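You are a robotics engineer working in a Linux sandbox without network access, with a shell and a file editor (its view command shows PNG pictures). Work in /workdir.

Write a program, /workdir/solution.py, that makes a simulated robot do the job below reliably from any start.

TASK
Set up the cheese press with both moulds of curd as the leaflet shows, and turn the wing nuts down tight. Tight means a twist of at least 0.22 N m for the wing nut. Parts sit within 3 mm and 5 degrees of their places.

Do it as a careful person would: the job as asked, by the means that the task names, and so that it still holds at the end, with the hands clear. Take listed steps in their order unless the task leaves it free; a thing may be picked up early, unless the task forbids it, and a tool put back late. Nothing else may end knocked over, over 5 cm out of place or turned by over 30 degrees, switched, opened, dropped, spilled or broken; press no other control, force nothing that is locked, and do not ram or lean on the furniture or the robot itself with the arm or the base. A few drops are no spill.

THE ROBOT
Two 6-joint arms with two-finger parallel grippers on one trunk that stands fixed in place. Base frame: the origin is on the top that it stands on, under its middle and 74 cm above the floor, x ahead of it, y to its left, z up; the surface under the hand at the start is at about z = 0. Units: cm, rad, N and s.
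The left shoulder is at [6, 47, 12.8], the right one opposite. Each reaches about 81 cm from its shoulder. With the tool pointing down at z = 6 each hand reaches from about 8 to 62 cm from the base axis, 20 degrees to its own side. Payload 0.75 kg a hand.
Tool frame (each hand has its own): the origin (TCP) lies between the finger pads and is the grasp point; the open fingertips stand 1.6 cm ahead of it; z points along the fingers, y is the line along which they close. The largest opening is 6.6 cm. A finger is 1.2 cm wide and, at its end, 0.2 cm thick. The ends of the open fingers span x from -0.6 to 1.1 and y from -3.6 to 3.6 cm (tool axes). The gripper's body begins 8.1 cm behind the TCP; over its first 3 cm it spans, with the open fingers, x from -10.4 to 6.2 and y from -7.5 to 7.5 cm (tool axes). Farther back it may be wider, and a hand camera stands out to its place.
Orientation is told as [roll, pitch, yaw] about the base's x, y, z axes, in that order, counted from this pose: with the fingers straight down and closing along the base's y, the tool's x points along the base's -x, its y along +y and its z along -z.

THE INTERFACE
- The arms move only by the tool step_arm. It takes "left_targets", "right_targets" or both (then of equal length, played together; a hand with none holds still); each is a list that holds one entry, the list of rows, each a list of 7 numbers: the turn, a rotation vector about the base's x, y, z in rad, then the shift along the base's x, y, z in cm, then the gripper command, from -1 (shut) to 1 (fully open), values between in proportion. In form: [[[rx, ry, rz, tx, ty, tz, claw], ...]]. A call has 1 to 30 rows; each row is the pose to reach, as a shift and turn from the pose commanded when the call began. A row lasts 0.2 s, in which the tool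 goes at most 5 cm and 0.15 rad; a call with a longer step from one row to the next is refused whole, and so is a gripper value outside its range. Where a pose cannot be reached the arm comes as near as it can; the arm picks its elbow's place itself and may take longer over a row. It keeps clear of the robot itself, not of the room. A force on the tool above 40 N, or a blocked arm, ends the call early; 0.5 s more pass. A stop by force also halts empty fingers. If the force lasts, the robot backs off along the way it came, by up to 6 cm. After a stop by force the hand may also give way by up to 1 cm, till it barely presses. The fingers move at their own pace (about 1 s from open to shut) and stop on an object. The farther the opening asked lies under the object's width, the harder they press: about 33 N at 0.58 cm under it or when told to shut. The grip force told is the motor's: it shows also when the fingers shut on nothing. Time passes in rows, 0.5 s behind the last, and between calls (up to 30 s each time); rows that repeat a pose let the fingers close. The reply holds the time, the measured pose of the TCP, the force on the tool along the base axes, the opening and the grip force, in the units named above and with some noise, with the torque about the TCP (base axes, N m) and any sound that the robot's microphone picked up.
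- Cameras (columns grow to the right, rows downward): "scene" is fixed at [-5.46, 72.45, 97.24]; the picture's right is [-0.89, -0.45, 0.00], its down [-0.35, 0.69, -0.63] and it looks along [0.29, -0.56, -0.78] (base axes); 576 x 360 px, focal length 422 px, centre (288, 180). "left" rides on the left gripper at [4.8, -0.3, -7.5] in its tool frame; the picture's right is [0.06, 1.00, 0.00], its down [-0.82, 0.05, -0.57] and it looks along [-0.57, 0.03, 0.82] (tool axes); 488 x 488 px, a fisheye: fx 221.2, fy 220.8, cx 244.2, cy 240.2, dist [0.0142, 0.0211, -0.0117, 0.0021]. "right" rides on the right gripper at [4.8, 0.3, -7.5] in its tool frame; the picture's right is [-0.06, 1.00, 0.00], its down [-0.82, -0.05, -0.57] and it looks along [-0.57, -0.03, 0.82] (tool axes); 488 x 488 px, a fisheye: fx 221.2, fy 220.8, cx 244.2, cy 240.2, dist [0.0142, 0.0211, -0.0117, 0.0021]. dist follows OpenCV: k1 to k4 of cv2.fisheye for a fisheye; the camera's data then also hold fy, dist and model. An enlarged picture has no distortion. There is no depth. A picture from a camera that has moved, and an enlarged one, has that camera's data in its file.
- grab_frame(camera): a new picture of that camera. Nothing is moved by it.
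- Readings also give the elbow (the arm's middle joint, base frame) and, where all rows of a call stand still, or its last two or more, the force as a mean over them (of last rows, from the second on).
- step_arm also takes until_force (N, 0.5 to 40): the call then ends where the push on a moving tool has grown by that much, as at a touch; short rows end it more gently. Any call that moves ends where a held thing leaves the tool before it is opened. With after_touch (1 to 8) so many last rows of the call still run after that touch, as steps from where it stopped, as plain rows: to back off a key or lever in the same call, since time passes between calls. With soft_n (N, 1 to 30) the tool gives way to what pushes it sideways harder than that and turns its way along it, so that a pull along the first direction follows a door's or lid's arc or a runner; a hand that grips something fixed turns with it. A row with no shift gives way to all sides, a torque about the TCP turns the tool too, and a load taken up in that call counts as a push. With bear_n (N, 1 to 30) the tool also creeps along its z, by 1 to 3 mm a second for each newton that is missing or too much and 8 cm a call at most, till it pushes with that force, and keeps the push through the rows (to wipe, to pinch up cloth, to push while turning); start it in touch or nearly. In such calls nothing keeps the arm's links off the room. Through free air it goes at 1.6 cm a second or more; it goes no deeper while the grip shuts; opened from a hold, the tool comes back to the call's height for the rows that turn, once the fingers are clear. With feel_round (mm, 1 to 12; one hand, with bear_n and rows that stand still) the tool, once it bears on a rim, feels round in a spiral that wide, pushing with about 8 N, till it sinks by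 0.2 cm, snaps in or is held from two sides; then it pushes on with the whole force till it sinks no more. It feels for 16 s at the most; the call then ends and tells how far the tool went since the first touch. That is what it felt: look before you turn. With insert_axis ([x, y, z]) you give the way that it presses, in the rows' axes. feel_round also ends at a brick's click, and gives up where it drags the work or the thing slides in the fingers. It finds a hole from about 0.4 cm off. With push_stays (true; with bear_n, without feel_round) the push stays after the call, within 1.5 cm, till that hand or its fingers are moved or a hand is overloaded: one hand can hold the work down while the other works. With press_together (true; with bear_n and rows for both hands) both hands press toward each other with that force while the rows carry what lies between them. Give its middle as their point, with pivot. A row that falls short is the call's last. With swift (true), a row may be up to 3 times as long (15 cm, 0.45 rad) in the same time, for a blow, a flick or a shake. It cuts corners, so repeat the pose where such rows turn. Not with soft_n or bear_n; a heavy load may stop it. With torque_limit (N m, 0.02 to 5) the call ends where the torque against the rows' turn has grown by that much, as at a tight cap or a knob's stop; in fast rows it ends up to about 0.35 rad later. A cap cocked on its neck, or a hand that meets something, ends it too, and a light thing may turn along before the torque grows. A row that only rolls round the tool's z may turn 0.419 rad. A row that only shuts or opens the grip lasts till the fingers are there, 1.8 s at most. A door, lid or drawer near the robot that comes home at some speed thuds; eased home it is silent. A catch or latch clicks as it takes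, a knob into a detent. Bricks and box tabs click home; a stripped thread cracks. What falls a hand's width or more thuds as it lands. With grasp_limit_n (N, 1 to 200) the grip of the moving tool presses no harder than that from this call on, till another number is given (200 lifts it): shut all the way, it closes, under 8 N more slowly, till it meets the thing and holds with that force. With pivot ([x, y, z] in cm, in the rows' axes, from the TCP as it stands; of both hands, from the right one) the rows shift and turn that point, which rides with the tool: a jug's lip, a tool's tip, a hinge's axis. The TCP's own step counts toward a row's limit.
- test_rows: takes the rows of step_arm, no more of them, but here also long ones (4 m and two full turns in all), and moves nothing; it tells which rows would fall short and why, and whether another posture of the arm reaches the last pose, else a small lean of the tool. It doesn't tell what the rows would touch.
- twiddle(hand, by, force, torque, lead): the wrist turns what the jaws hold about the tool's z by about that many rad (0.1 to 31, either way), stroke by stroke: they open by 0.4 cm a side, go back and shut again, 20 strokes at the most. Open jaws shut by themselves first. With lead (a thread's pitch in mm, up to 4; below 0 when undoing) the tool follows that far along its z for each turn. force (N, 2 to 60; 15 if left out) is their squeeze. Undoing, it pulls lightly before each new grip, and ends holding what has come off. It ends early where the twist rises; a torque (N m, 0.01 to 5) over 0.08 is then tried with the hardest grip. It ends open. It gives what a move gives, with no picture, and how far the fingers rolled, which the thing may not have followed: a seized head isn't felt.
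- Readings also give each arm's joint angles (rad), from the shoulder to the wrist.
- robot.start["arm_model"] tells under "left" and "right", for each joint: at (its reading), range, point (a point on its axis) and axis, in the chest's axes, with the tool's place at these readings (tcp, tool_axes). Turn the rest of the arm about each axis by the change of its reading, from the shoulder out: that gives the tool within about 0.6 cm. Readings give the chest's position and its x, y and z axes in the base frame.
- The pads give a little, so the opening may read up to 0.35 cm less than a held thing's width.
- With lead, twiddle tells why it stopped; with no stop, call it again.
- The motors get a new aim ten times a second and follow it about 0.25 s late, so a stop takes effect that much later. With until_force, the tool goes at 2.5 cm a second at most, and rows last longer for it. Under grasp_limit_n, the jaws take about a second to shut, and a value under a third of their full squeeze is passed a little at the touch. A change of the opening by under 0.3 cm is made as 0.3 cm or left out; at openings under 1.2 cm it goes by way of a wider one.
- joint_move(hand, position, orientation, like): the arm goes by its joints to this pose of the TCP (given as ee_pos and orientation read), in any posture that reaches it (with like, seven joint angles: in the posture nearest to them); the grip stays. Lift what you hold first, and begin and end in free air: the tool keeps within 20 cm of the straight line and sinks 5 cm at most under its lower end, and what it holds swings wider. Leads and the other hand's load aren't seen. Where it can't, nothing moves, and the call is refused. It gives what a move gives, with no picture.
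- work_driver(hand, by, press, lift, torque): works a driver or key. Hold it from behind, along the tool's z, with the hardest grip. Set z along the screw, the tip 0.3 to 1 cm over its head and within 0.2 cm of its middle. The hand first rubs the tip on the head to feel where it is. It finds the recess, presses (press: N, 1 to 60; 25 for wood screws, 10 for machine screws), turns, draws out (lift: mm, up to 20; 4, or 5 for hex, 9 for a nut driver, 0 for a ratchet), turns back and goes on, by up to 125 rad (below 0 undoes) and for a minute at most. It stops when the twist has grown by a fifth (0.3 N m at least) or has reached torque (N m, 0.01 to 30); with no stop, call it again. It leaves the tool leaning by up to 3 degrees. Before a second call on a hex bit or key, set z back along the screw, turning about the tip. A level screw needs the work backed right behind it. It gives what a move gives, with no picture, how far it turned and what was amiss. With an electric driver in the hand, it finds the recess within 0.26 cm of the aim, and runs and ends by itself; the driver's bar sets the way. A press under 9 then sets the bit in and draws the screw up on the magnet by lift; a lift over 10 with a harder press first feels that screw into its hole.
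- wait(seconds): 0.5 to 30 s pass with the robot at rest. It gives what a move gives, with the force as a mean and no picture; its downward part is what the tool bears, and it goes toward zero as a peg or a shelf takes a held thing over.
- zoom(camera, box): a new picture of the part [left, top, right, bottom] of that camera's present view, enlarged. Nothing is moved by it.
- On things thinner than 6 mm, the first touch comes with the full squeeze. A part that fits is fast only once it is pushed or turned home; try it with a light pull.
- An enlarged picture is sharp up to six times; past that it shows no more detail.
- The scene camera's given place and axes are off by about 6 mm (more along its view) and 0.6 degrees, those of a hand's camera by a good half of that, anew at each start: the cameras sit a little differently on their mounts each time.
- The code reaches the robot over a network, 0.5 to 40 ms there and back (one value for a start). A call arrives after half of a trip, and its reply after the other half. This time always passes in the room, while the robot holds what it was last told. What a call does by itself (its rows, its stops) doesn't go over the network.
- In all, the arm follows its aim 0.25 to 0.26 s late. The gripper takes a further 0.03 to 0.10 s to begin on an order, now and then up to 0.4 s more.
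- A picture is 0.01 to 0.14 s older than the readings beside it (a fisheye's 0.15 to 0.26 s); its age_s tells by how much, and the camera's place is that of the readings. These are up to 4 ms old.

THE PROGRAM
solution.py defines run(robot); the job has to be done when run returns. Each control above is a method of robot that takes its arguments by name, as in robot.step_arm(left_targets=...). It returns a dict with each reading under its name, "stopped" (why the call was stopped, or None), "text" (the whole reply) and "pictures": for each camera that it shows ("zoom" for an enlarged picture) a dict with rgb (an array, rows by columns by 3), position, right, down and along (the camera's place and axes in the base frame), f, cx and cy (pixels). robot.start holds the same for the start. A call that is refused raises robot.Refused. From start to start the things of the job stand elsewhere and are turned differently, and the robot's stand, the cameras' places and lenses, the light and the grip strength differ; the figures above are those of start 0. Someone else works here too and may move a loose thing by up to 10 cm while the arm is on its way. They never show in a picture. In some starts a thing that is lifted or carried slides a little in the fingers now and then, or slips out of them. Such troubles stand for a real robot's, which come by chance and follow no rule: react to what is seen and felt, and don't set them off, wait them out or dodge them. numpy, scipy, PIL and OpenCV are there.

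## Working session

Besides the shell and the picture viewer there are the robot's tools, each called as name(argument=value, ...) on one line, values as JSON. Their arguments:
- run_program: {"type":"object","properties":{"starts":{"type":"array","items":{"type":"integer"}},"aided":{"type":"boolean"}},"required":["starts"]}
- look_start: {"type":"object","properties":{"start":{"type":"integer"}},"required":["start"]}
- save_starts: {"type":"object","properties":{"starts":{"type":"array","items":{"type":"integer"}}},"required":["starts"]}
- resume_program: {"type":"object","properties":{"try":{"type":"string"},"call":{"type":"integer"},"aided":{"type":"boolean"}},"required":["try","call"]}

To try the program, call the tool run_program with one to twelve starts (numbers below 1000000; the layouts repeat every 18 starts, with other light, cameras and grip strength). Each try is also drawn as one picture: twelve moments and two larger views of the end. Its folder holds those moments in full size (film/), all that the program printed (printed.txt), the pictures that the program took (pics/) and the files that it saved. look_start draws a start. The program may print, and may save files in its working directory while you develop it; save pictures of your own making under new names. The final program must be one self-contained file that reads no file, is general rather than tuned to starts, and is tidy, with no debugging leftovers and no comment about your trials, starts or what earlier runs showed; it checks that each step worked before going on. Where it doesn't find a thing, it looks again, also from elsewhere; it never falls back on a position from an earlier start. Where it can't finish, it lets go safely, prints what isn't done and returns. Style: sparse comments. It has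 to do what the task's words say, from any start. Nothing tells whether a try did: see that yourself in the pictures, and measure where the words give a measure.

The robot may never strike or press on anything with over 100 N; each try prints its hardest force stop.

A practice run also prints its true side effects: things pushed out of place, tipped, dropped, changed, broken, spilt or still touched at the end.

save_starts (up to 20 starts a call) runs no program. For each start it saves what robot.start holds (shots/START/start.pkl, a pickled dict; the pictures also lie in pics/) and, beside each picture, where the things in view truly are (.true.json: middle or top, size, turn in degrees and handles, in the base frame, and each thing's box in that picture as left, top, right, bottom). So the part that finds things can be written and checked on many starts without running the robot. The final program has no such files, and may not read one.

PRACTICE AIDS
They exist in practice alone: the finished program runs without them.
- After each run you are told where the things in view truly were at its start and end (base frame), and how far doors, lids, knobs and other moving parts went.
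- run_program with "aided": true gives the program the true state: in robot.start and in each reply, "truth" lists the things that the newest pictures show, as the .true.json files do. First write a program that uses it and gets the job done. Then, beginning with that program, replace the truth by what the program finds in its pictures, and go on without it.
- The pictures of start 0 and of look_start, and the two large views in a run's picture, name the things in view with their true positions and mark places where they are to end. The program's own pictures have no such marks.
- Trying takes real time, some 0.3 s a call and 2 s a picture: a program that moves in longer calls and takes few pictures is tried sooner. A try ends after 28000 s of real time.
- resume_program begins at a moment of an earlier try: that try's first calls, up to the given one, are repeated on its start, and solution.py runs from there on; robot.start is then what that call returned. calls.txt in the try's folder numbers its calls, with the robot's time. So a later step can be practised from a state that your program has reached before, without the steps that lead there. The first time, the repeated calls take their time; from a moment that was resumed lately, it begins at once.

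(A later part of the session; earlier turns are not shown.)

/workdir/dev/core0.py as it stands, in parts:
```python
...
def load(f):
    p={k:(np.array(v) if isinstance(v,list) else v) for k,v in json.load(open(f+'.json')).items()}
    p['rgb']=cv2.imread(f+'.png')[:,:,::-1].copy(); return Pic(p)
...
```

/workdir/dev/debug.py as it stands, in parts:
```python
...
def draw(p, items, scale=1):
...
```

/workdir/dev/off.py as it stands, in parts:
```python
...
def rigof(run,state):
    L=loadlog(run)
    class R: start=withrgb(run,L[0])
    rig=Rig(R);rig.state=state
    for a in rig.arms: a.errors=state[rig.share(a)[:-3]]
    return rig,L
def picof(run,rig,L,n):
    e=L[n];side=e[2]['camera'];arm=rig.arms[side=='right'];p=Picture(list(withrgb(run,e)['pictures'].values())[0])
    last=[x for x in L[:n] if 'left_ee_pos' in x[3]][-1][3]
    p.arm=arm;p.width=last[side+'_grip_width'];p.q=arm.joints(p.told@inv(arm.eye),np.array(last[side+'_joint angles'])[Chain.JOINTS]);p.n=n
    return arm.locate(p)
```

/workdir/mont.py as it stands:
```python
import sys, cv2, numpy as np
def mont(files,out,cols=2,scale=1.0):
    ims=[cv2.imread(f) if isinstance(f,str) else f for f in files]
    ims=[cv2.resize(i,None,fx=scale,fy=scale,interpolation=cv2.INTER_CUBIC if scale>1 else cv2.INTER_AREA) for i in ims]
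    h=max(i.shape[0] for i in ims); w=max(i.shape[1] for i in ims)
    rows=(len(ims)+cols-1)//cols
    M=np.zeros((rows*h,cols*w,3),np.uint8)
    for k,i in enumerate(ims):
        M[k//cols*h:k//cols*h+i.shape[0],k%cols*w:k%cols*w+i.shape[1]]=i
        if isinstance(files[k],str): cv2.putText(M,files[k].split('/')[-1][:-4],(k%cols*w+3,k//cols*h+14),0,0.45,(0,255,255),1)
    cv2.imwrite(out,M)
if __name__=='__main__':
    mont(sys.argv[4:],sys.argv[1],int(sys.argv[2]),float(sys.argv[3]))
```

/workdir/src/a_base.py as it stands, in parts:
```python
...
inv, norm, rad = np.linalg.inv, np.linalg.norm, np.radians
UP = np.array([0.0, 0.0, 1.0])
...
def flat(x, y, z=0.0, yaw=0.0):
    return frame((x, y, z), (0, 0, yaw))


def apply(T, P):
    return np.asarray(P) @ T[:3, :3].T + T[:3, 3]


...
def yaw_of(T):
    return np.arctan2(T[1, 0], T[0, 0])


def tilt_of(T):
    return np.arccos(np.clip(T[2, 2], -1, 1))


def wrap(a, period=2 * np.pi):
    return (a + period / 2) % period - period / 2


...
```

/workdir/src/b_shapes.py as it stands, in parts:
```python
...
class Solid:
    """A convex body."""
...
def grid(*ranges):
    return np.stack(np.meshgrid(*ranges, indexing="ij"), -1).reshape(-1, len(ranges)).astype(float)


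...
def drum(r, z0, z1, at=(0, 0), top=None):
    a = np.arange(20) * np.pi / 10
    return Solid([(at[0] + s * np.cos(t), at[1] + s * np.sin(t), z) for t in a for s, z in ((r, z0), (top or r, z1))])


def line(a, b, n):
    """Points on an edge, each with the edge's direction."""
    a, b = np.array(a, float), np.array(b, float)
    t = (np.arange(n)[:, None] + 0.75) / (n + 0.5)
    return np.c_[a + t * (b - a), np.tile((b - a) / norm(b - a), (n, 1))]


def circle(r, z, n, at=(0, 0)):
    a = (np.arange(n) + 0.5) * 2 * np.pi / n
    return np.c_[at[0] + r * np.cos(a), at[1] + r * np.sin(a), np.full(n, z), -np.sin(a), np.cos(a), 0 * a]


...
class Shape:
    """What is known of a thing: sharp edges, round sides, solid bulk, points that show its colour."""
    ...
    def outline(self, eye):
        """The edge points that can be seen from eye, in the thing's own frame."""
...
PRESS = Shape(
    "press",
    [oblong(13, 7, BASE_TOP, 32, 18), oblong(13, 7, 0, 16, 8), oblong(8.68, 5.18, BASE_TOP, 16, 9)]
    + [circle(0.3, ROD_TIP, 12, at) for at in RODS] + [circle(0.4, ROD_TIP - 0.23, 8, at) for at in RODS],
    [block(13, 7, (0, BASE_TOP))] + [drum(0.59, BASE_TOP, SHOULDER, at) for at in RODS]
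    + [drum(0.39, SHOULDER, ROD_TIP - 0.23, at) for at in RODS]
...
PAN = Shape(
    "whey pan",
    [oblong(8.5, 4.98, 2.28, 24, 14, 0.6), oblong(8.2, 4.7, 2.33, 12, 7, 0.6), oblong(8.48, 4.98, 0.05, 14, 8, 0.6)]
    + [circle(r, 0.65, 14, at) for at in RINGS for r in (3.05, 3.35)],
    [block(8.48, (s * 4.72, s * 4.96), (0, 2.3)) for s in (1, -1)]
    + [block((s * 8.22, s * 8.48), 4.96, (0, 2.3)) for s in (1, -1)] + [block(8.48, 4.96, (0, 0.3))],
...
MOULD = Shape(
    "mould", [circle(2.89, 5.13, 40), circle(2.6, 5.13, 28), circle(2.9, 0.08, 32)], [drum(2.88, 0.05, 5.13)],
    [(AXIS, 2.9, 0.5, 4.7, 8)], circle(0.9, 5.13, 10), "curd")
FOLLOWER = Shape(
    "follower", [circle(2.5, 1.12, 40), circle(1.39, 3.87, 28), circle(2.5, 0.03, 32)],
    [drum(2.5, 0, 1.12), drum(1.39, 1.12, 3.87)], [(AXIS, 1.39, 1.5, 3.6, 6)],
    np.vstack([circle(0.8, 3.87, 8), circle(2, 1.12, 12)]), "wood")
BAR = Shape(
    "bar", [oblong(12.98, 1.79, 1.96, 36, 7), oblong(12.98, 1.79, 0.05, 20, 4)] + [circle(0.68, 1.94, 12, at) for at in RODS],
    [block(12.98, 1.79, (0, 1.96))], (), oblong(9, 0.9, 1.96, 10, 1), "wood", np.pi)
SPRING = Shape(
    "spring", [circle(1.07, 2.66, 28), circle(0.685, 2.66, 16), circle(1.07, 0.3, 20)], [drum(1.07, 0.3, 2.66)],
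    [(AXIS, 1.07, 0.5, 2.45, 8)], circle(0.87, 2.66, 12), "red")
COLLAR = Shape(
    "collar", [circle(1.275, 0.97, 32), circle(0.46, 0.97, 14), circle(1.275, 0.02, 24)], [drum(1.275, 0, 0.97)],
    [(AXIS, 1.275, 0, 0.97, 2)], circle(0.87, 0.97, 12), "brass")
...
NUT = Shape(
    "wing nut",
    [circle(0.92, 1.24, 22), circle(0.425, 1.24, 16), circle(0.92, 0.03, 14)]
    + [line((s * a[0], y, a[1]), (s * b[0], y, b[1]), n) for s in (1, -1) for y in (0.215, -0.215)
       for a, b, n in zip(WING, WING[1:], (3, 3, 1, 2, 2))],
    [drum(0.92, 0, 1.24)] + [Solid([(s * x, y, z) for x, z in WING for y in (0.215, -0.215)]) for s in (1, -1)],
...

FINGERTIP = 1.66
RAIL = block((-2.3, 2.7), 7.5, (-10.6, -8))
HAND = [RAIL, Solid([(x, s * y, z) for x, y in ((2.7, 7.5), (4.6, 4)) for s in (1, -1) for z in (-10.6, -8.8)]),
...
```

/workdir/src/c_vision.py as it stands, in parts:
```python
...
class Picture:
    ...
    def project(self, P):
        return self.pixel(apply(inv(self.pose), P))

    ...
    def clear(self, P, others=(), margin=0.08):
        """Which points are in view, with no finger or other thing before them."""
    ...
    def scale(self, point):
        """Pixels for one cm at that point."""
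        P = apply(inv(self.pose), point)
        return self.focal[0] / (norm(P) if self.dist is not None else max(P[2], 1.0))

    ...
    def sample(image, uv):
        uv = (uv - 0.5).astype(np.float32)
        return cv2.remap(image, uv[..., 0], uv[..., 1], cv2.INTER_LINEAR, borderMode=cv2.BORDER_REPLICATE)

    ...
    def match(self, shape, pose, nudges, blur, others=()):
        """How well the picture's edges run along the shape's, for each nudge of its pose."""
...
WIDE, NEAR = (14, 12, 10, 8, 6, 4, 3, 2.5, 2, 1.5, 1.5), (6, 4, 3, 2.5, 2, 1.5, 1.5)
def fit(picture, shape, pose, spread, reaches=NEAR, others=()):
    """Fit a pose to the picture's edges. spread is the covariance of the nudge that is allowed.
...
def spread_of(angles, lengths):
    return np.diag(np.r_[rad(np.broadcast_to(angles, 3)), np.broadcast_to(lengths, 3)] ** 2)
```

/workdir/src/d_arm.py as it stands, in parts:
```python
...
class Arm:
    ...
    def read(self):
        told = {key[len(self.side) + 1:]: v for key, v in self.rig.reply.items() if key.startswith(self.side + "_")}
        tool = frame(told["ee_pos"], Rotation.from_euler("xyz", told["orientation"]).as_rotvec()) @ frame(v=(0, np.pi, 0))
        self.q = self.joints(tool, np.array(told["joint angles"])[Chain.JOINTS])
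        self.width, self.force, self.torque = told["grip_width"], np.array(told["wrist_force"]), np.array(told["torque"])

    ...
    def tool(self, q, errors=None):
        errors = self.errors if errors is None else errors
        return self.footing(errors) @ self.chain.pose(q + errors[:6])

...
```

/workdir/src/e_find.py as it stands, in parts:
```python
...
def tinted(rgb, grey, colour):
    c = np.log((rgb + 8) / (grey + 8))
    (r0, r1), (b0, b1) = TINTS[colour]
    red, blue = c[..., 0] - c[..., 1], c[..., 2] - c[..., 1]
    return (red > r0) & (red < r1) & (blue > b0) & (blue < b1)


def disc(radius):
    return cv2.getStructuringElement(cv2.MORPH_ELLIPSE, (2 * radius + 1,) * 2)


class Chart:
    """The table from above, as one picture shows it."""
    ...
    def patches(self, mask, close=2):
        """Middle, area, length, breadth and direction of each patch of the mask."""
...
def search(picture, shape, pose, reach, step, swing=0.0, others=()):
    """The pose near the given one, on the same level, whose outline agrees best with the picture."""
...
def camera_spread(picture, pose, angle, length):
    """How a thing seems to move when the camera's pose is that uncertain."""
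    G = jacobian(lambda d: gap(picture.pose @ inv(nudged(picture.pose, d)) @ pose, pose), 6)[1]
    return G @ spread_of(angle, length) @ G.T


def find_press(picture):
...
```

```bash
cd /workdir; for d in runs/007_* runs/008_*; do echo $d $(grep -c sight $d/notes.txt) $(grep -E 'NO PRESS|unreach' $d/notes.txt | head -2) $(grep fingers $d/notes.txt | awk '{print $3}') '|' $(grep sight $d/notes.txt | awk '{print $4}'); done; grep -h errors runs/007_start10[89]/notes.txt runs/007_start11[0-2]/notes.txt; grep -h play runs/007*/notes.txt
```

```text
runs/007_start108 12 0.91 1.00 | 0.90 0.92 0.93 0.89 0.92 0.92 0.87 0.96 0.91 0.92 0.92 0.90
runs/007_start109 12 1.00 0.99 | 0.92 0.89 0.81 0.95 0.81 0.92 0.92 0.96 0.94 0.97 0.95 0.93
runs/007_start110 12 1.00 0.89 | 0.88 0.95 0.96 0.87 0.91 0.95 0.87 0.96 0.96 0.85 0.94 0.92
runs/007_start111 12 0.99 1.00 | 0.83 0.95 0.93 0.85 0.89 0.91 0.90 0.95 0.93 0.90 0.93 0.91
runs/007_start112 12 1.00 1.00 | 0.86 0.97 0.94 0.98 0.94 0.93 0.93 0.93 0.93 0.84 0.93 0.91
runs/007_start113 12 0.89 1.00 | 0.86 0.97 0.88 0.85 0.90 0.88 0.86 0.96 0.92 0.87 0.90 0.92
runs/007_start114 12 0.99 1.00 | 0.87 0.93 0.86 0.83 0.92 0.91 0.94 0.98 0.92 0.96 0.94 0.92
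runs/007_start115 12 0.99 0.89 | 0.84 0.99 0.91 0.93 0.90 0.90 0.91 0.94 0.89 0.88 0.90 0.90
runs/007_start116 12 0.99 0.97 | 0.88 0.97 0.96 0.92 0.93 0.94 0.89 0.95 0.92 0.97 0.91 0.91
runs/008_start117 12 0.84 0.99 | 0.85 0.96 0.92 0.86 0.91 0.88 0.75 0.95 0.91 0.86 0.90 0.91
runs/008_start118 12 1.00 1.00 | 0.62 0.64 0.50 0.52 0.41 0.38 0.89 0.96 0.90 0.93 0.87 0.93
runs/008_start119 12 1.00 1.00 | 0.92 0.91 0.83 0.96 0.92 0.91 0.90 0.98 0.97 0.99 0.92 0.92
runs/008_start120 12 0.71 0.75 | 0.87 0.97 0.93 0.86 0.92 0.91 0.85 0.94 0.90 0.86 0.91 0.92
runs/008_start121 0 [10] NO PRESS 0.93 |
runs/008_start122 12 0.95 0.99 | 0.78 0.97 0.92 0.82 0.89 0.88 0.89 0.96 0.96 0.97 0.92 0.89
runs/008_start123 12 1.00 1.00 | 0.91 0.90 0.83 0.97 0.92 0.89 0.92 0.93 0.90 0.96 0.92 0.93
runs/008_start124 12 0.95 0.88 | 0.91 0.93 0.92 0.97 0.94 0.89 0.86 0.96 0.87 0.84 0.87 0.89
runs/008_start125 12 1.00 1.00 | 0.59 0.41 0.93 0.86 0.93 0.85 0.87 0.97 0.94 0.96 0.92 0.92
[22] errors [ 0.01  0.05 -0.43 -1.95 -1.66  1.66  0.01  0.13] [-0.   -0.   -0.05] [-0.32  0.33 -0.  ] [0.14 0.24 0.22] [26.37 -0.36 -1.58]
[56] errors [ 0.74 -0.52  0.32 -3.96 -0.75 -1.27  0.67 -0.45] [ 0.02 -0.27 -0.13] [-0.25  0.03 -0.37] [ 0.19  0.   -0.54] [25.48  0.28 -1.56]
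[22] errors [ 0.   -0.71 -1.6  -0.66  0.72 -1.18 -0.14 -0.15] [-0.    0.   -1.35] [ 0.07 -0.1  -0.01] [-0.03 -0.3  -0.44] [30.63  9.2   1.56]
[56] errors [ 0.57 -0.14 -0.34 -2.83  1.04  0.76 -0.07  0.27] [ 0.01 -0.12 -0.04] [ 0.05  0.12 -0.07] [-0.13 -0.1  -0.21] [29.99 10.27  1.58]
[22] errors [-0.01  0.69 -0.33  2.67 -2.15 -0.03  0.13 -0.68] [ 0.   -0.    0.04] [ 0.18 -0.16  0.07] [ 0.27 -0.2  -0.01] [30.13  0.65 -1.55]
[56] errors [-1.28 -0.04 -0.21  3.39 -1.7  -0.41 -0.09 -0.44] [ 0.03  0.19 -0.35] [ 0.02  0.08 -0.01] [0.15 0.23 0.5 ] [30.8   0.1  -1.57]
[22] errors [-0.   -0.22  0.35 -0.38  1.04 -2.93 -0.02 -0.01] [0.   0.   0.04] [ 0.05 -0.02  0.21] [-0.22  0.17 -0.  ] [24.67 -0.07 -1.57]
[56] errors [ 0.65 -0.42  0.37 -0.98 -0.73  2.13  0.43 -0.51] [-0.04 -0.01 -0.14] [-0.2  -0.19 -0.15] [-0.02 -0.09 -0.15] [24.73 -0.06 -1.57]
[22] errors [ 0.02  0.61  0.09 -3.79 -0.03  4.25  0.17 -0.28] [-0.    0.    0.09] [0.13 0.05 0.14] [ 0.27 -0.04  0.15] [25.77 -5.76 -1.59]
[56] errors [-0.47 -0.51  0.28  2.39 -0.81 -0.01  0.21  0.1 ] [ 0.08 -0.12  0.04] [-0.25  0.22  0.12] [-0.38 -0.18 -0.3 ] [25.03 -5.33 -1.57]
[8] play [ 2.59 13.24  5.81  2.73  4.96  4.09]
[42] play [ 3.37 13.65  3.27  2.52  4.08  4.69]
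[8] play [ 4.76 13.34  5.02  2.    3.78  4.19]
[42] play [ 4.38 12.23  5.04  2.12  2.    4.19]
[8] play [ 4.46 17.15  2.    3.23  6.01  4.76]
[42] play [ 4.49 12.14  5.52  2.94  2.74  5.9 ]
[8] play [ 2.   15.98  2.    3.51  7.01  3.1 ]
[42] play [ 2.66 12.01  6.43  2.42  2.    3.1 ]
[8] play [ 4.27 13.01  5.09  2.    2.54  5.6 ]
[42] play [ 5.27 11.64  8.73  2.85  2.    5.8 ]
[8] play [ 3.52 12.1   6.72  3.73  2.3   3.81]
[42] play [ 4.18 13.15  3.92  3.23  2.72  4.41]
[8] play [ 3.86 11.95  5.79  2.84  2.23  4.37]
[42] play [ 4.05 11.93  5.43  3.42  2.54  5.87]
[8] play [ 4.11 10.85  9.57  2.02  2.    4.07]
[42] play [ 3.93 14.13  4.13  2.19  3.17  4.72]
[8] play [ 4.21 10.32  6.52  3.45  2.    5.14]
[42] play [ 2.27 12.08  7.6   3.07  2.    5.1 ]
```

```bash
cd /workdir && cat > dev/t8.py <<'E'
exec(open('/workdir/dev/off.py').read())
ims=[]
runs=sorted(os.path.basename(r) for r in glob.glob('runs/00[78]_*'))
for run in runs:
    rig,L=rigof(run,np.zeros(37))
    p=picof(run,rig,L,10)
    f=find_press(p)
    ims.append(draw(p,[(PRESS,f[0])] if f else [],0.66))
    if f: print(run,fit(p,PRESS,f[0],camera_spread(p,f[0],1,1))[2:],np.degrees(tilt_of(f[0])).round(1))
mont(ims,'tmp/a.png',6)
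E
python dev/t8.py
```

```text
007_start108 (np.float64(0.9322709163346613), 251) 2.9
007_start109 (np.float64(0.9660377358490566), 265) 1.1
007_start110 (np.float64(0.89453125), 256) 3.0
007_start111 (np.float64(0.9147286821705426), 258) 1.5
007_start112 (np.float64(0.908), 250) 3.1
007_start113 (np.float64(0.8146718146718147), 259) 0.7
007_start114 (np.float64(0.8185328185328186), 259) 2.5
007_start115 (np.float64(0.9377431906614786), 257) 3.7
007_start116 (np.float64(0.9759615384615384), 208) 1.5
008_start117 (np.float64(0.867704280155642), 257) 1.5
008_start119 (np.float64(0.9360902255639098), 266) 2.1
008_start120 (np.float64(0.8648648648648649), 259) 1.7
008_start122 (np.float64(0.934156378600823), 243) 2.5
008_start123 (np.float64(0.9297520661157025), 242) 0.5
008_start124 (np.float64(0.933852140077821), 257) 3.5
008_start125 (np.float64(0.795774647887324), 142) 6.6
```

View /workdir/tmp/a.png

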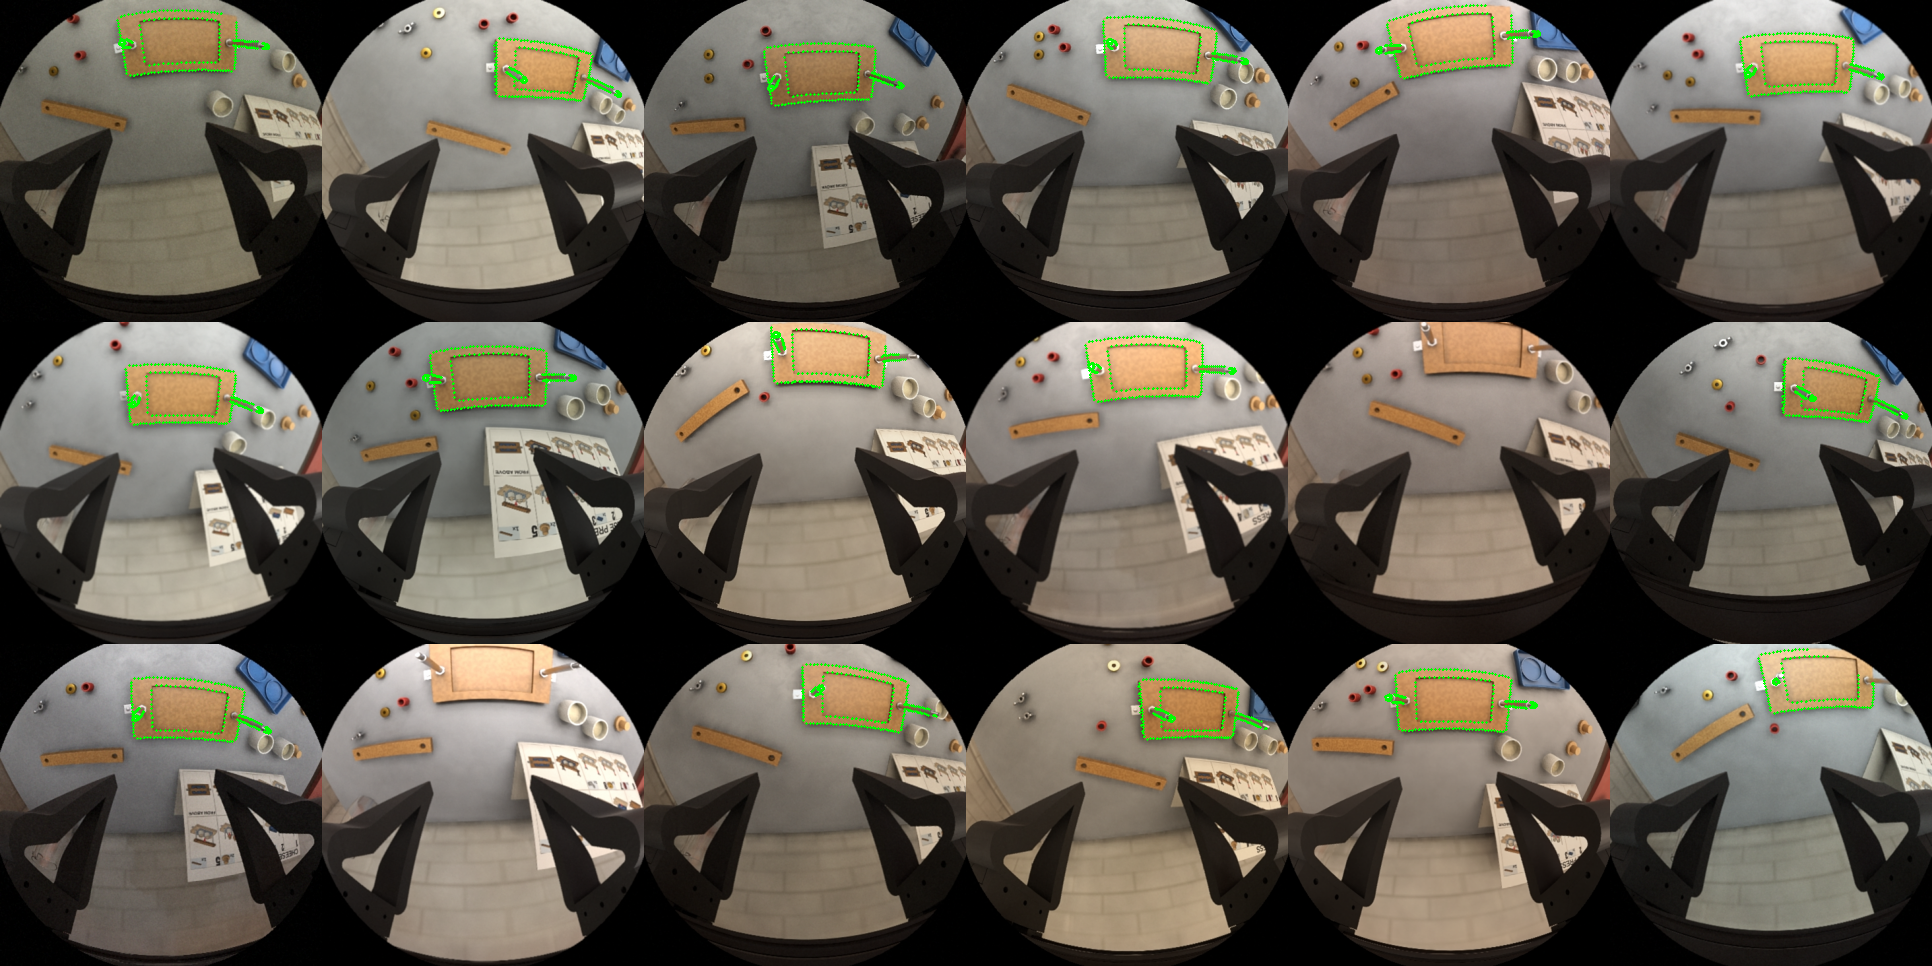

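```bash
cd /workdir && cat >> dev/off.py <<'E'
def survey(run):
    state,views=pickle.load(open(f'/workdir/runs/{run}/views.pkl','rb'))
    rig,L=rigof(run,state)
    return rig,[(tag,picof(run,rig,L,n)) for tag,n in views]
import json
def truth(start):
    f=glob.glob(f'/workdir/shots/{start%18}/**/*scene*.true.json',recursive=True)[0]
    return json.load(open(f))
E
cat > dev/t9.py <<'E'
exec(open('/workdir/dev/off.py').read())
rig,V=survey(sys.argv[1])
ims=[draw(p,[(PRESS,rig.press)],0.66) for tag,p in V if tag!='cal']
mont(ims,'tmp/a.png',6)
print(str(truth(0))[:900])
E
python dev/t9.py 007_start115
```

```text
{'time_s': 0.0, 'things': [{'name': 'whey pan', 'centre': [8.5, 16.8, 1.2], 'size': [17.0, 10.0, 2.4], 'yaw': -119.0, 'tilt': 0, 'foot_top_z': [0.0, 2.4], 'handles': [[4.3, 19.1, 1.8]], 'box': [307, 215, 377, 267]}, {'name': 'press bar', 'centre': [39.6, -27.9, 1.0], 'size': [26.0, 3.6, 2.0], 'yaw': -117.0, 'tilt': 0, 'foot_top_z': [0.0, 2.0], 'box': [272, 88, 339, 127]}, {'name': 'cheese mould', 'centre': [40.9, 9.5, 2.6], 'size': [5.8, 5.8, 5.2], 'yaw': -82.0, 'tilt': 0, 'foot_top_z': [0.0, 5.2], 'box': [236, 166, 252, 192]}, {'name': 'follower', 'centre': [32.0, 40.7, 2.0], 'size': [5.0, 5.0, 4.0], 'yaw': -88.0, 'tilt': 0, 'foot_top_z': [0.0, 4.0], 'box': [203, 273, 224, 295]}, {'name': 'press spring', 'centre': [15.0, -23.0, 1.5], 'size': [2.2, 2.1, 3.0], 'yaw': -104.0, 'tilt': 0, 'foot_top_z': [0.0, 3.0], 'box': [366, 134, 374, 144]}, {'name': 'spring collar', 'centre': [7.4, -18.5,
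```

View /workdir/tmp/a.png

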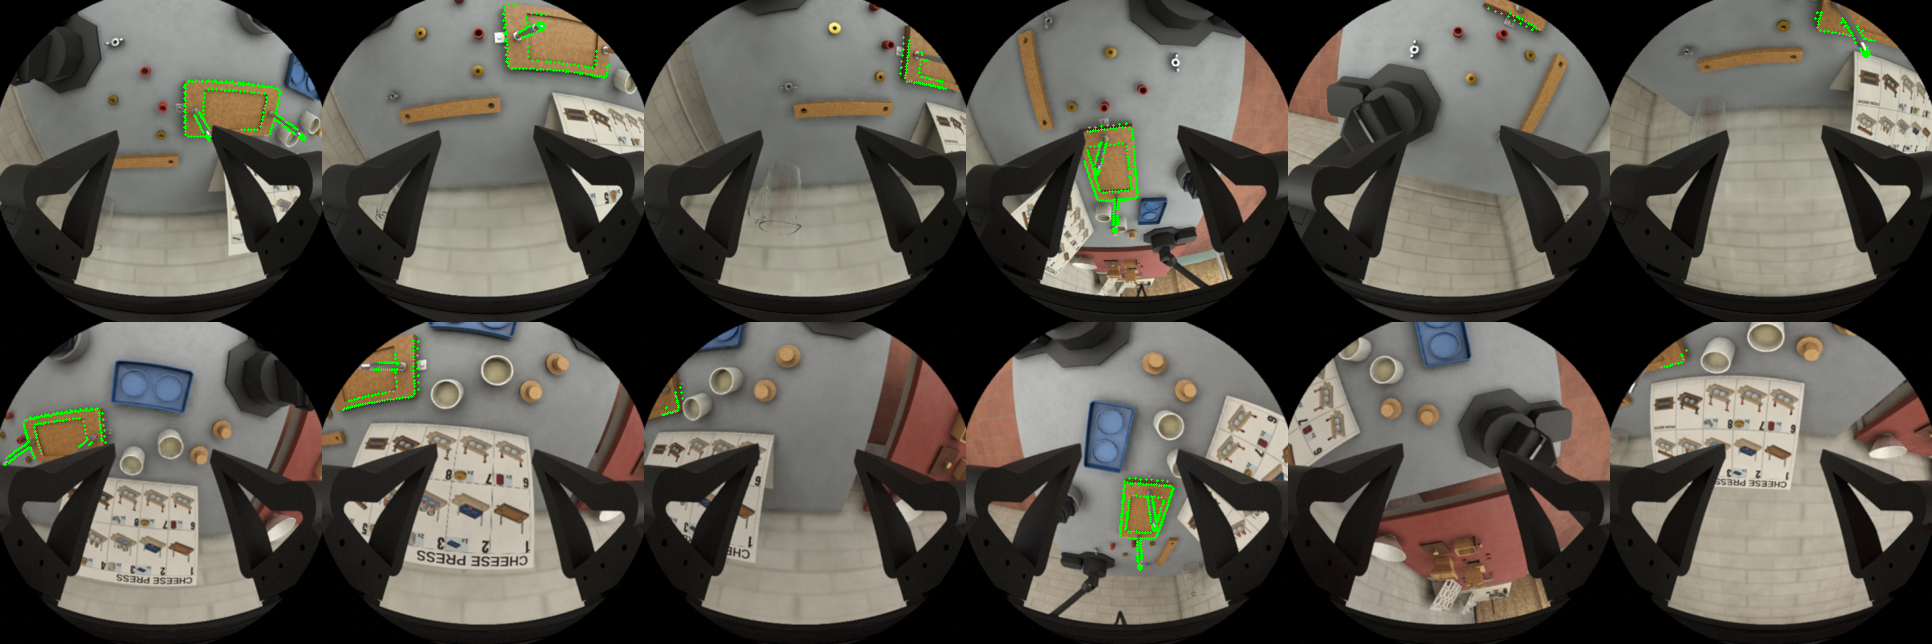

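```bash
cd /workdir && cat > dev/t9.py <<'E'
exec(open('/workdir/dev/off.py').read())
ims=[]
for run in sorted(os.path.basename(r) for r in glob.glob('runs/00[78]_*')):
    if run.endswith('121'): continue
    rig,V=survey(run); st=int(run.split('start')[1])
    t=[t for t in truth(st)['things'] if t['name']=='leaflet']
    if not t: print(run,'none'); continue
    t=t[0]; T=flat(*t['centre'][:2],0,rad(t['yaw']))
    p=V[-1][1]
    u=np.arange(-23,23,0.125); v=np.arange(30,-2,-0.125)
    G=grid(v,u).reshape(len(v),len(u),2)
    P=np.stack([G[...,1],-9.65+G[...,0]*9.65/28.2,G[...,0]*26.5/28.2],-1)
    ims.append(p.sample(p.rgb,p.project(apply(T,P))).clip(0,255).astype(np.uint8)[:,:,::-1])
mont(ims,'tmp/a.png',5)
E
python dev/t9.py
```

```text
(no output)
```

View /workdir/tmp/a.png

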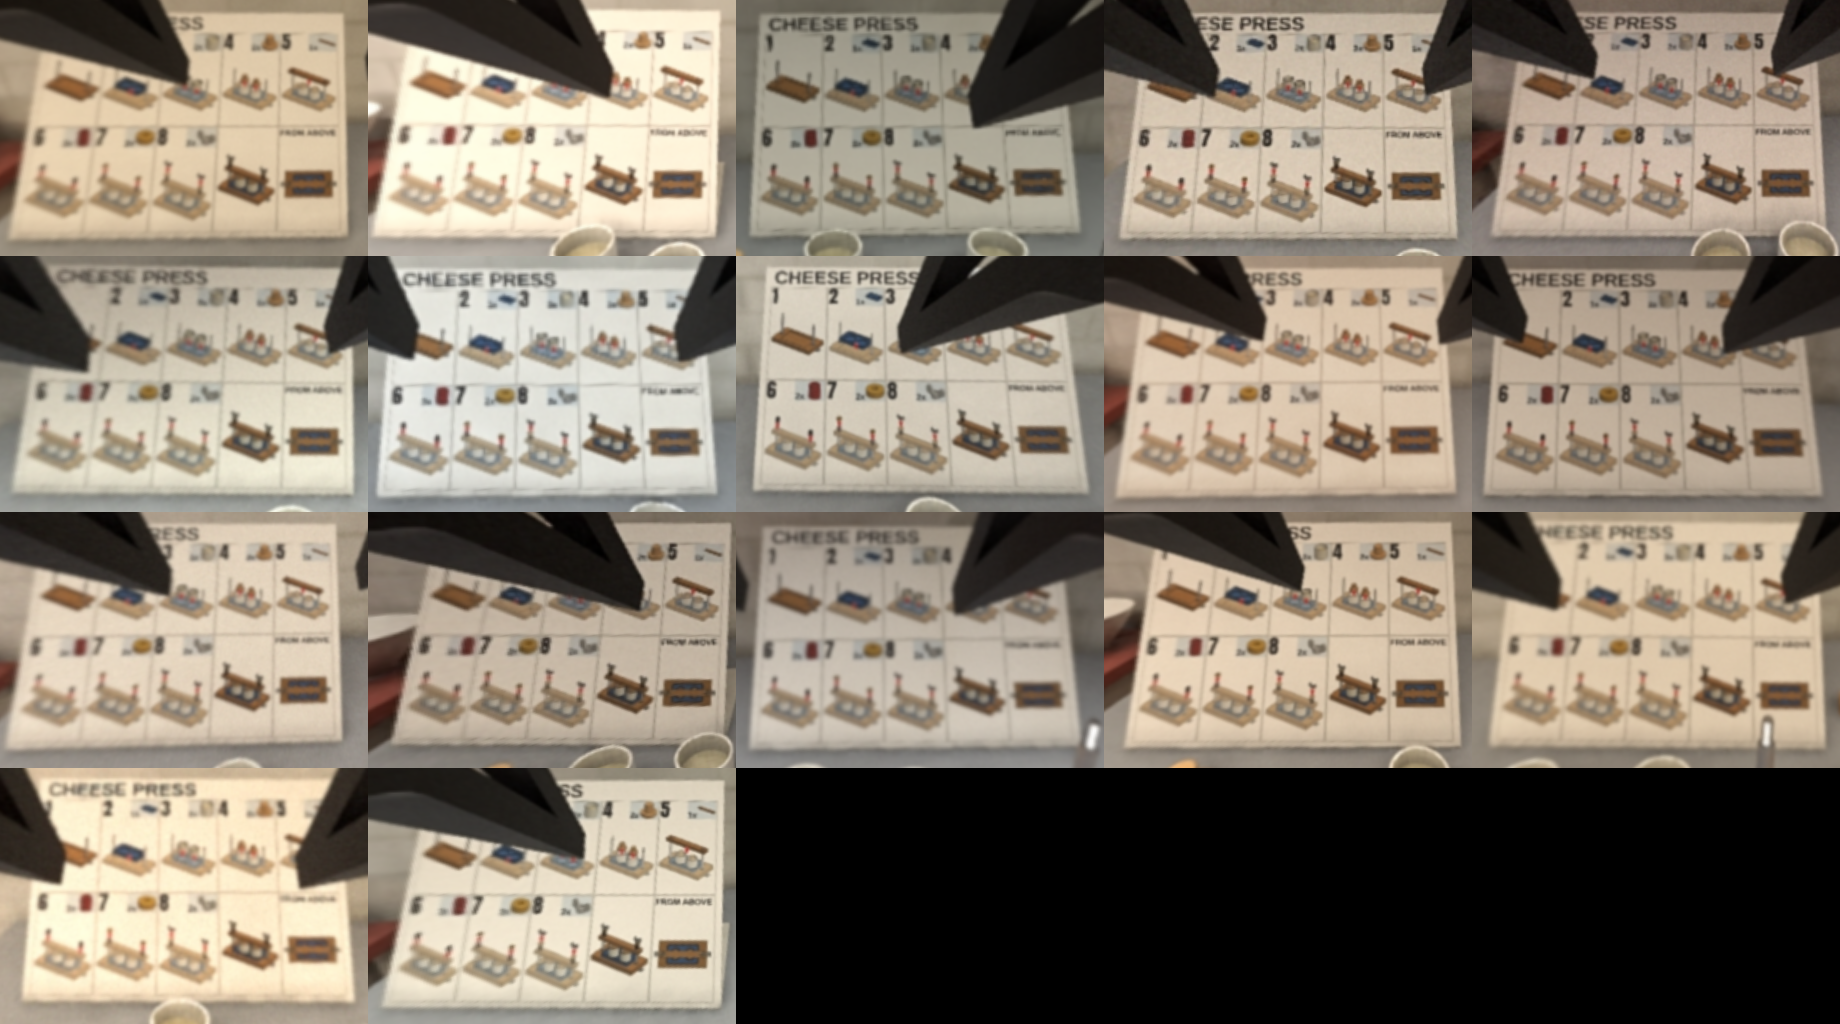

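```bash
cd /workdir && sed -i 's|-9.65+G\[...,0\]\*9.65/28.2,G\[...,0\]\*26.5/28.2|-9.65+G[...,0]*13.4/29.7,G[...,0]*26.5/29.7|; s|v=np.arange(30,-2|v=np.arange(32,-2|; s|^mont(ims.*|m=np.median(np.array(ims),0).astype(np.uint8);mont([m,ims[3]],"tmp/a.png",2,2)|' dev/t9.py && python dev/t9.py
```

```text
(no output)
```

View /workdir/tmp/a.png

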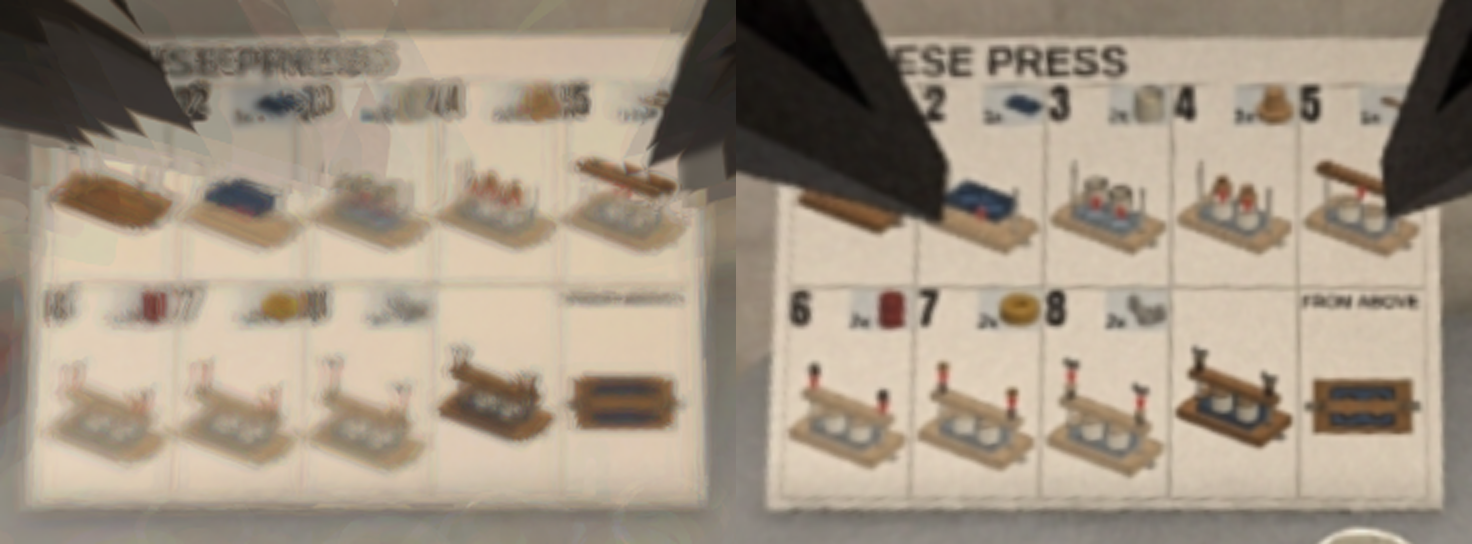

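```bash
cd /workdir && python - <<'E'
s=open('src/b_shapes.py').read()
s=s.replace('''FINGERTIP = 1.66
''','''
def on_card(u, v):
    return u, -9.65 + v * 0.451, v * 0.892


CARD = Shape(
    "leaflet",
    [line(on_card(-21, v), on_card(21, v), n) for v, n in ((0, 30), (14, 12), (29.7, 30))]
    + [line(on_card(s * u, 0.8), on_card(s * u, v), n) for s in (1, -1)
       for u, v, n in ((4.05, 26.6, 7), (12.15, 26.6, 7), (21, 29.7, 24))],
    [Solid([(x, y, z) for x in (21, -21) for y, z in ((-9.65, 0), (3.75, 26.5), (9.65, 0))])])

FINGERTIP = 1.66
''')
open('src/b_shapes.py','w').write(s)
s=open('src/e_find.py').read()
s+='''

def level_spread(shape, length):
    """How far a thing that stands on a known level may seem to be off."""
    return spread_of((1, 1, 10 if shape.period or shape is CARD else 0.01), (length, length, 0.25))


def find_card(picture):
    eye, tries = picture.pose[:3, 3], []
    for x, y in grid(np.arange(42, 75, 10), np.arange(-30, 31, 10) + eye[1]):
        if len(picture.outline(CARD, flat(x, y, 0, -np.pi / 2))) > 70:
            tries.append(search(picture, CARD, flat(x, y, 0, -np.pi / 2), 5, 1, 0.4))
    for pose, _ in sorted(tries, key=lambda t: -t[1])[:3]:
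        pose, _, share, n = fit(picture, CARD, pose, level_spread(CARD, 2), WIDE[3:])
        if share > 0.7 and n > 80:
            return pose
    return None


def seeds(chart, shape):
    """Places and turns at which such a thing might stand."""
    if shape is NUT:
        light = np.log(chart.rgb.mean(2) + 20)
        rough = np.abs(light - cv2.medianBlur((light * 40).astype(np.uint8), 25) / 40) > 0.13
        coloured = cv2.dilate((~tinted(chart.rgb, chart.grey, "grey")).astype(np.uint8), disc(3)) > 0
        mask = rough & ~coloured
    else:
        mask = tinted(chart.rgb, chart.grey, shape.colour)
    low, high = {PAN: (40, 320), BAR: (25, 190), MOULD: (3, 90), FOLLOWER: (8, 70)}.get(shape, (0.7, 22))
    return [flat(*middle, 0, yaw) for middle, area, length, _, yaw in chart.patches(mask, 1)
            if low < area < high and length < 4 * shape.radius + 3][:8]


def coloured_like(picture, shape, pose, grey, others):
    P = apply(pose, shape.skin)
    P = P[picture.clear(P, others) & (picture.clear(P + 0.05 * UP, [(pose, shape.solids)], 0) | (shape is MOULD))]
    return np.mean(tinted(picture.sample(picture.rgb, picture.project(P)[None])[0], grey, shape.colour)) if len(P) > 3 else 0


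def spot(picture, shape, guess, reach, grey, others=()):
    """Find a part near a guess. Gives its pose and how good the evidence is, from 0 to 1."""
    step = max(0.035 * shape.radius, 0.1 * reach, 1.2 / picture.scale(guess[:3, 3]))
    swing = 0 if not shape.period else np.pi / 2 if shape is NUT else 0.2
    pose, _ = search(picture, shape, guess, reach, step, swing, others)
    reaches = np.clip(np.array(NEAR) / 4 * step * picture.scale(pose[:3, 3]), 1.5, None)
    pose, cov, share, n = fit(picture, shape, pose, level_spread(shape, 2 * step), reaches, others)
    whole = len(shape.outline(apply(inv(pose), picture.pose[:3, 3])))
    agrees = picture.match(shape, pose, np.zeros((1, 6)), 1, others)[0]
    return pose, share, agrees, n / whole, coloured_like(picture, shape, pose, grey, others)
'''
open('src/e_find.py','w').write(s)
E
cat > dev/t10.py <<'E'
exec(open('/workdir/dev/off.py').read())
import time
NAMES={'whey pan':PAN,'press bar':BAR,'cheese mould':MOULD,'follower':FOLLOWER,'press spring':SPRING,'spring collar':COLLAR,'wing nut':NUT}
rows=[]
runs=sorted(os.path.basename(r) for r in glob.glob('runs/00[78]_*'))
for run in runs[int(sys.argv[1])::2]:
    if run[-3:] in('121','118'): continue
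    rig,V=survey(run); st=int(run.split('start')[1]); t0=time.time()
    tr=truth(st)['things']
    t=[t for t in tr if t['name']=='leaflet'][0]
    card=find_card(V[-1][1])
    print(run,'card',None if card is None else (card[:2,3]-t['centre'][:2],round(np.degrees(yaw_of(card))-t['yaw'],1)),round(time.time()-t0,1),end=' ')
    known=[(rig.press,PRESS.solids),(card,CARD.solids),(np.eye(4),[drum(6.5,0,8,(-1,0)),drum(10,0,14,(6,47)),drum(10,0,14,(6,-47))])]
    for k,(tag,p) in enumerate(V):
        if tag=='cal' : continue
        ch=Chart(p,1.5,known)
        for name,shape in NAMES.items():
            for g in seeds(ch,shape):
                r=spot(p,shape,g,{PAN:4,BAR:5,MOULD:3.5,FOLLOWER:2}.get(shape,1.5),ch.grey,known)
                c=[t for t in tr if t['name']==name]
                d=[norm(r[0][:2,3]-t['centre'][:2]) for t in c]; j=int(np.argmin(d))
                rows.append((st,k,name,j,d[j],abs(np.degrees(wrap(yaw_of(r[0])-rad(c[j]['yaw']),np.pi))),*r[1:],p.scale(r[0][:3,3]),r[0]))
    print(round(time.time()-t0,1))
pickle.dump(rows,open(f'tmp/det{sys.argv[1]}.pkl','wb'))
E
export OMP_NUM_THREADS=1 OPENBLAS_NUM_THREADS=1; python dev/t10.py 0 > tmp/o0 2>&1 & OMP_NUM_THREADS=1 python dev/t10.py 1; wait; cat tmp/o0
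cat > dev/t11.py <<'E'
import pickle,numpy as np
np.set_printoptions(precision=2,suppress=True,linewidth=200)
R=pickle.load(open('tmp/det0.pkl','rb'))+pickle.load(open('tmp/det1.pkl','rb'))
for name in sorted({r[2] for r in R}):
    A=np.array([r[4:11] for r in R if r[2]==name]); ids=[(r[0],r[3]) for r in R if r[2]==name]
    good=A[:,0]<1.6
    print(name,len(A),good.sum(),len({i for i,g in zip(ids,good) if g}))
    print('  good 5/25/50',*np.percentile(A[good][:,2:6],[5,25,50],axis=0))
    if (~good).any(): print('  bad 50/90/max',*np.percentile(A[~good][:,2:6],[50,90,100],axis=0))
    q=A[:,2]*A[:,3].clip(0)*(A[:,4]>0.6)*(A[:,5]>0.5)
    best={}
    for i,g,s in zip(ids,good,q):
        if g: best[i]=max(best.get(i,0),s)
    print('  lowest best',np.sort(list(best.values()))[:5],'highest bad',np.sort(q[~good])[::-1][:5])
E
python dev/t11.py
```

```text
007_start109 card (array([-0.15,  0.55]), np.float64(0.3)) 1.1 17.4
007_start111 card (array([ 0.15, -0.1 ]), np.float64(0.2)) 1.1 15.6
007_start113 card (array([ 0.02, -0.09]), np.float64(0.6)) 1.2 17.1
007_start115 card (array([ 0.43, -0.15]), np.float64(-1.4)) 1.2 16.2
008_start117 card (array([-0.19,  0.4 ]), np.float64(0.5)) 1.1 15.5
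008_start119 card (array([ 0.77, -0.52]), np.float64(-0.2)) 1.2 14.9
008_start123 card (array([ 0.34, -0.25]), np.float64(0.2)) 1.3 15.9
008_start125 card (array([-0.22, -0.19]), np.float64(-0.4)) 1.1 15.2
007_start108 card (array([0.09, 0.62]), np.float64(0.6)) 1.1 17.6
007_start110 card (array([1.02, 0.49]), np.float64(1.4)) 1.1 15.2
007_start112 card (array([ 0.39, -0.36]), np.float64(0.3)) 1.4 15.5
007_start114 card (array([-0.37,  0.68]), np.float64(-0.5)) 1.2 16.3
007_start116 card (array([-0.15,  0.18]), np.float64(0.7)) 1.3 18.4
008_start120 card (array([0.66, 0.54]), np.float64(1.5)) 1.6 19.9
008_start122 card (array([ 0.38, -0.56]), np.float64(0.1)) 1.2 17.2
008_start124 card (array([ 0.82, -0.46]), np.float64(0.2)) 1.3 16.8
cheese mould 548 177 32
  good 5/25/50 [0.64 0.72 0.68 1.  ] [0.7  0.85 1.   1.  ] [0.81 0.9  1.   1.  ]
  bad 50/90/max [0.26 0.24 1.   0.3 ] [0.38 0.49 1.   1.  ] [0.52 0.76 1.01 1.  ]
  lowest best [0.59 0.59 0.63 0.64 0.65] highest bad [0.27 0.26 0.26 0.25 0.25]
follower 170 150 32
  good 5/25/50 [0.75 0.67 0.78 1.  ] [0.82 0.71 1.   1.  ] [0.87 0.75 1.   1.  ]
  bad 50/90/max [0.37 0.25 1.   0.82] [0.44 0.38 1.   0.88] [0.46 0.46 1.01 0.88]
  lowest best [0.6  0.6  0.6  0.61 0.62] highest bad [0.2  0.16 0.15 0.13 0.13]
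press bar 110 94 16
  good 5/25/50 [0.8  0.83 0.64 1.  ] [0.96 0.87 0.76 1.  ] [0.98 0.89 0.98 1.  ]
  bad 50/90/max [0.58 0.46 0.71 0.96] [0.7 0.6 1.  1. ] [0.75 0.62 1.   1.  ]
  lowest best [0.81 0.86 0.87 0.88 0.89] highest bad [0.43 0.4  0.37 0.   0.  ]
press spring 164 164 32
  good 5/25/50 [0.6  0.53 0.7  0.33] [0.7  0.73 1.   0.5 ] [0.76 0.81 1.   0.67]
  lowest best [0.   0.42 0.54 0.55 0.58] highest bad []
spring collar 315 137 31
  good 5/25/50 [0.67 0.64 0.98 0.33] [0.86 0.82 1.   0.75] [0.9  0.86 1.   1.  ]
  bad 50/90/max [0.41 0.45 1.   1.  ] [0.53 0.56 1.   1.  ] [0.62 0.65 1.02 1.  ]
  lowest best [0.   0.19 0.24 0.33 0.58] highest bad [0.33 0.32 0.31 0.3  0.3 ]
whey pan 81 66 16
  good 5/25/50 [0.47 0.81 0.49 0.24] [0.56 0.85 0.75 0.91] [0.64 0.88 0.99 1.  ]
  bad 50/90/max [0.35 0.36 0.77 0.65] [0.41 0.63 0.96 0.84] [0.49 0.67 0.97 0.88]
  lowest best [0.49 0.54 0.54 0.58 0.59] highest bad [0.33 0.27 0.24 0.2  0.15]
wing nut 783 137 32
  good 5/25/50 [0.47 0.27 0.85 1.  ] [0.7  0.37 1.   1.  ] [0.82 0.45 1.   1.  ]
  bad 50/90/max [0.39 0.26 1.   1.  ] [0.53 0.38 1.   1.  ] [0.69 0.79 1.03 1.  ]
  lowest best [0.3  0.36 0.37 0.38 0.4 ] highest bad [0.35 0.3  0.26 0.25 0.25]
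```

```bash
cd /workdir && python - <<'E'
exec(open('/workdir/dev/off.py').read())
for t in truth(0)['things']:
    if 'handles' in t or t['name'] in('wing nut',): print({k:v for k,v in t.items() if k!='box'})
print([k for k in truth(0)])
rig,V=survey('007_start115')
print(rig.arms[0].chain.range, rig.arms[0].chain.points, rig.arms[0].chain.tool[:3,3])
M=Shape('m',[circle(5.5,0,30,(-1,0)),circle(5.5,4,30,(-1,0)),circle(10,0,40,(6,47)),circle(10,0,40,(6,-47)),circle(7,8,40,(6,47)),circle(7,8,40,(6,-47))]+[circle(2.5,z,16,(-1,0)) for z in (10,20,30)],[])
ims=[draw(p,[(M,np.eye(4))],0.95) for p in (V[2][1],V[7][1],V[11][1],V[15][1])]
mont(ims,'tmp/a.png',4)
E
```

```text
{'name': 'whey pan', 'centre': [8.5, 16.8, 1.2], 'size': [17.0, 10.0, 2.4], 'yaw': -119.0, 'tilt': 0, 'foot_top_z': [0.0, 2.4], 'handles': [[4.3, 19.1, 1.8]]}
{'name': 'spring collar', 'centre': [7.4, -18.5, 0.5], 'size': [2.6, 2.5, 1.0], 'yaw': -107.0, 'tilt': 0, 'foot_top_z': [0.0, 1.0], 'handles': [[7.4, -18.5, 0.5]]}
{'name': 'spring collar', 'centre': [25.7, -32.0, 0.5], 'size': [2.6, 2.5, 1.0], 'yaw': -130.0, 'tilt': 0, 'foot_top_z': [0.0, 1.0], 'handles': [[25.7, -32.0, 0.5]]}
{'name': 'wing nut', 'centre': [14.4, -35.8, 1.3], 'size': [4.4, 1.8, 2.5], 'yaw': -85.0, 'tilt': 0, 'foot_top_z': [0.0, 2.5]}
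{'name': 'wing nut', 'centre': [20.9, -42.4, 1.3], 'size': [4.4, 1.8, 2.5], 'yaw': -88.0, 'tilt': 0, 'foot_top_z': [0.0, 2.5]}
{'name': 'water jug', 'centre': [63.0, -50.0, 10.5], 'size': [17.5, 11.9, 21.0], 'yaw': -75.0, 'tilt': 0, 'foot_top_z': [0.0, 21.0], 'handles': [[65.1, -57.8, 13.4]]}
['time_s', 'things']
[[-3.05  3.05]
 [-1.82  1.22]
 [ 0.03  3.11]
 [-3.05  3.05]
 [-1.83  2.2 ]
 [-3.05  3.05]] [[ 6.   47.   -4.8 ]
 [ 6.   47.    0.  ]
 [ 6.26 46.81 30.59]
 [21.76 35.5  36.23]
 [29.51 29.85 39.05]
 [29.34 29.95 28.58]] [29.19 30.04 19.08]
```

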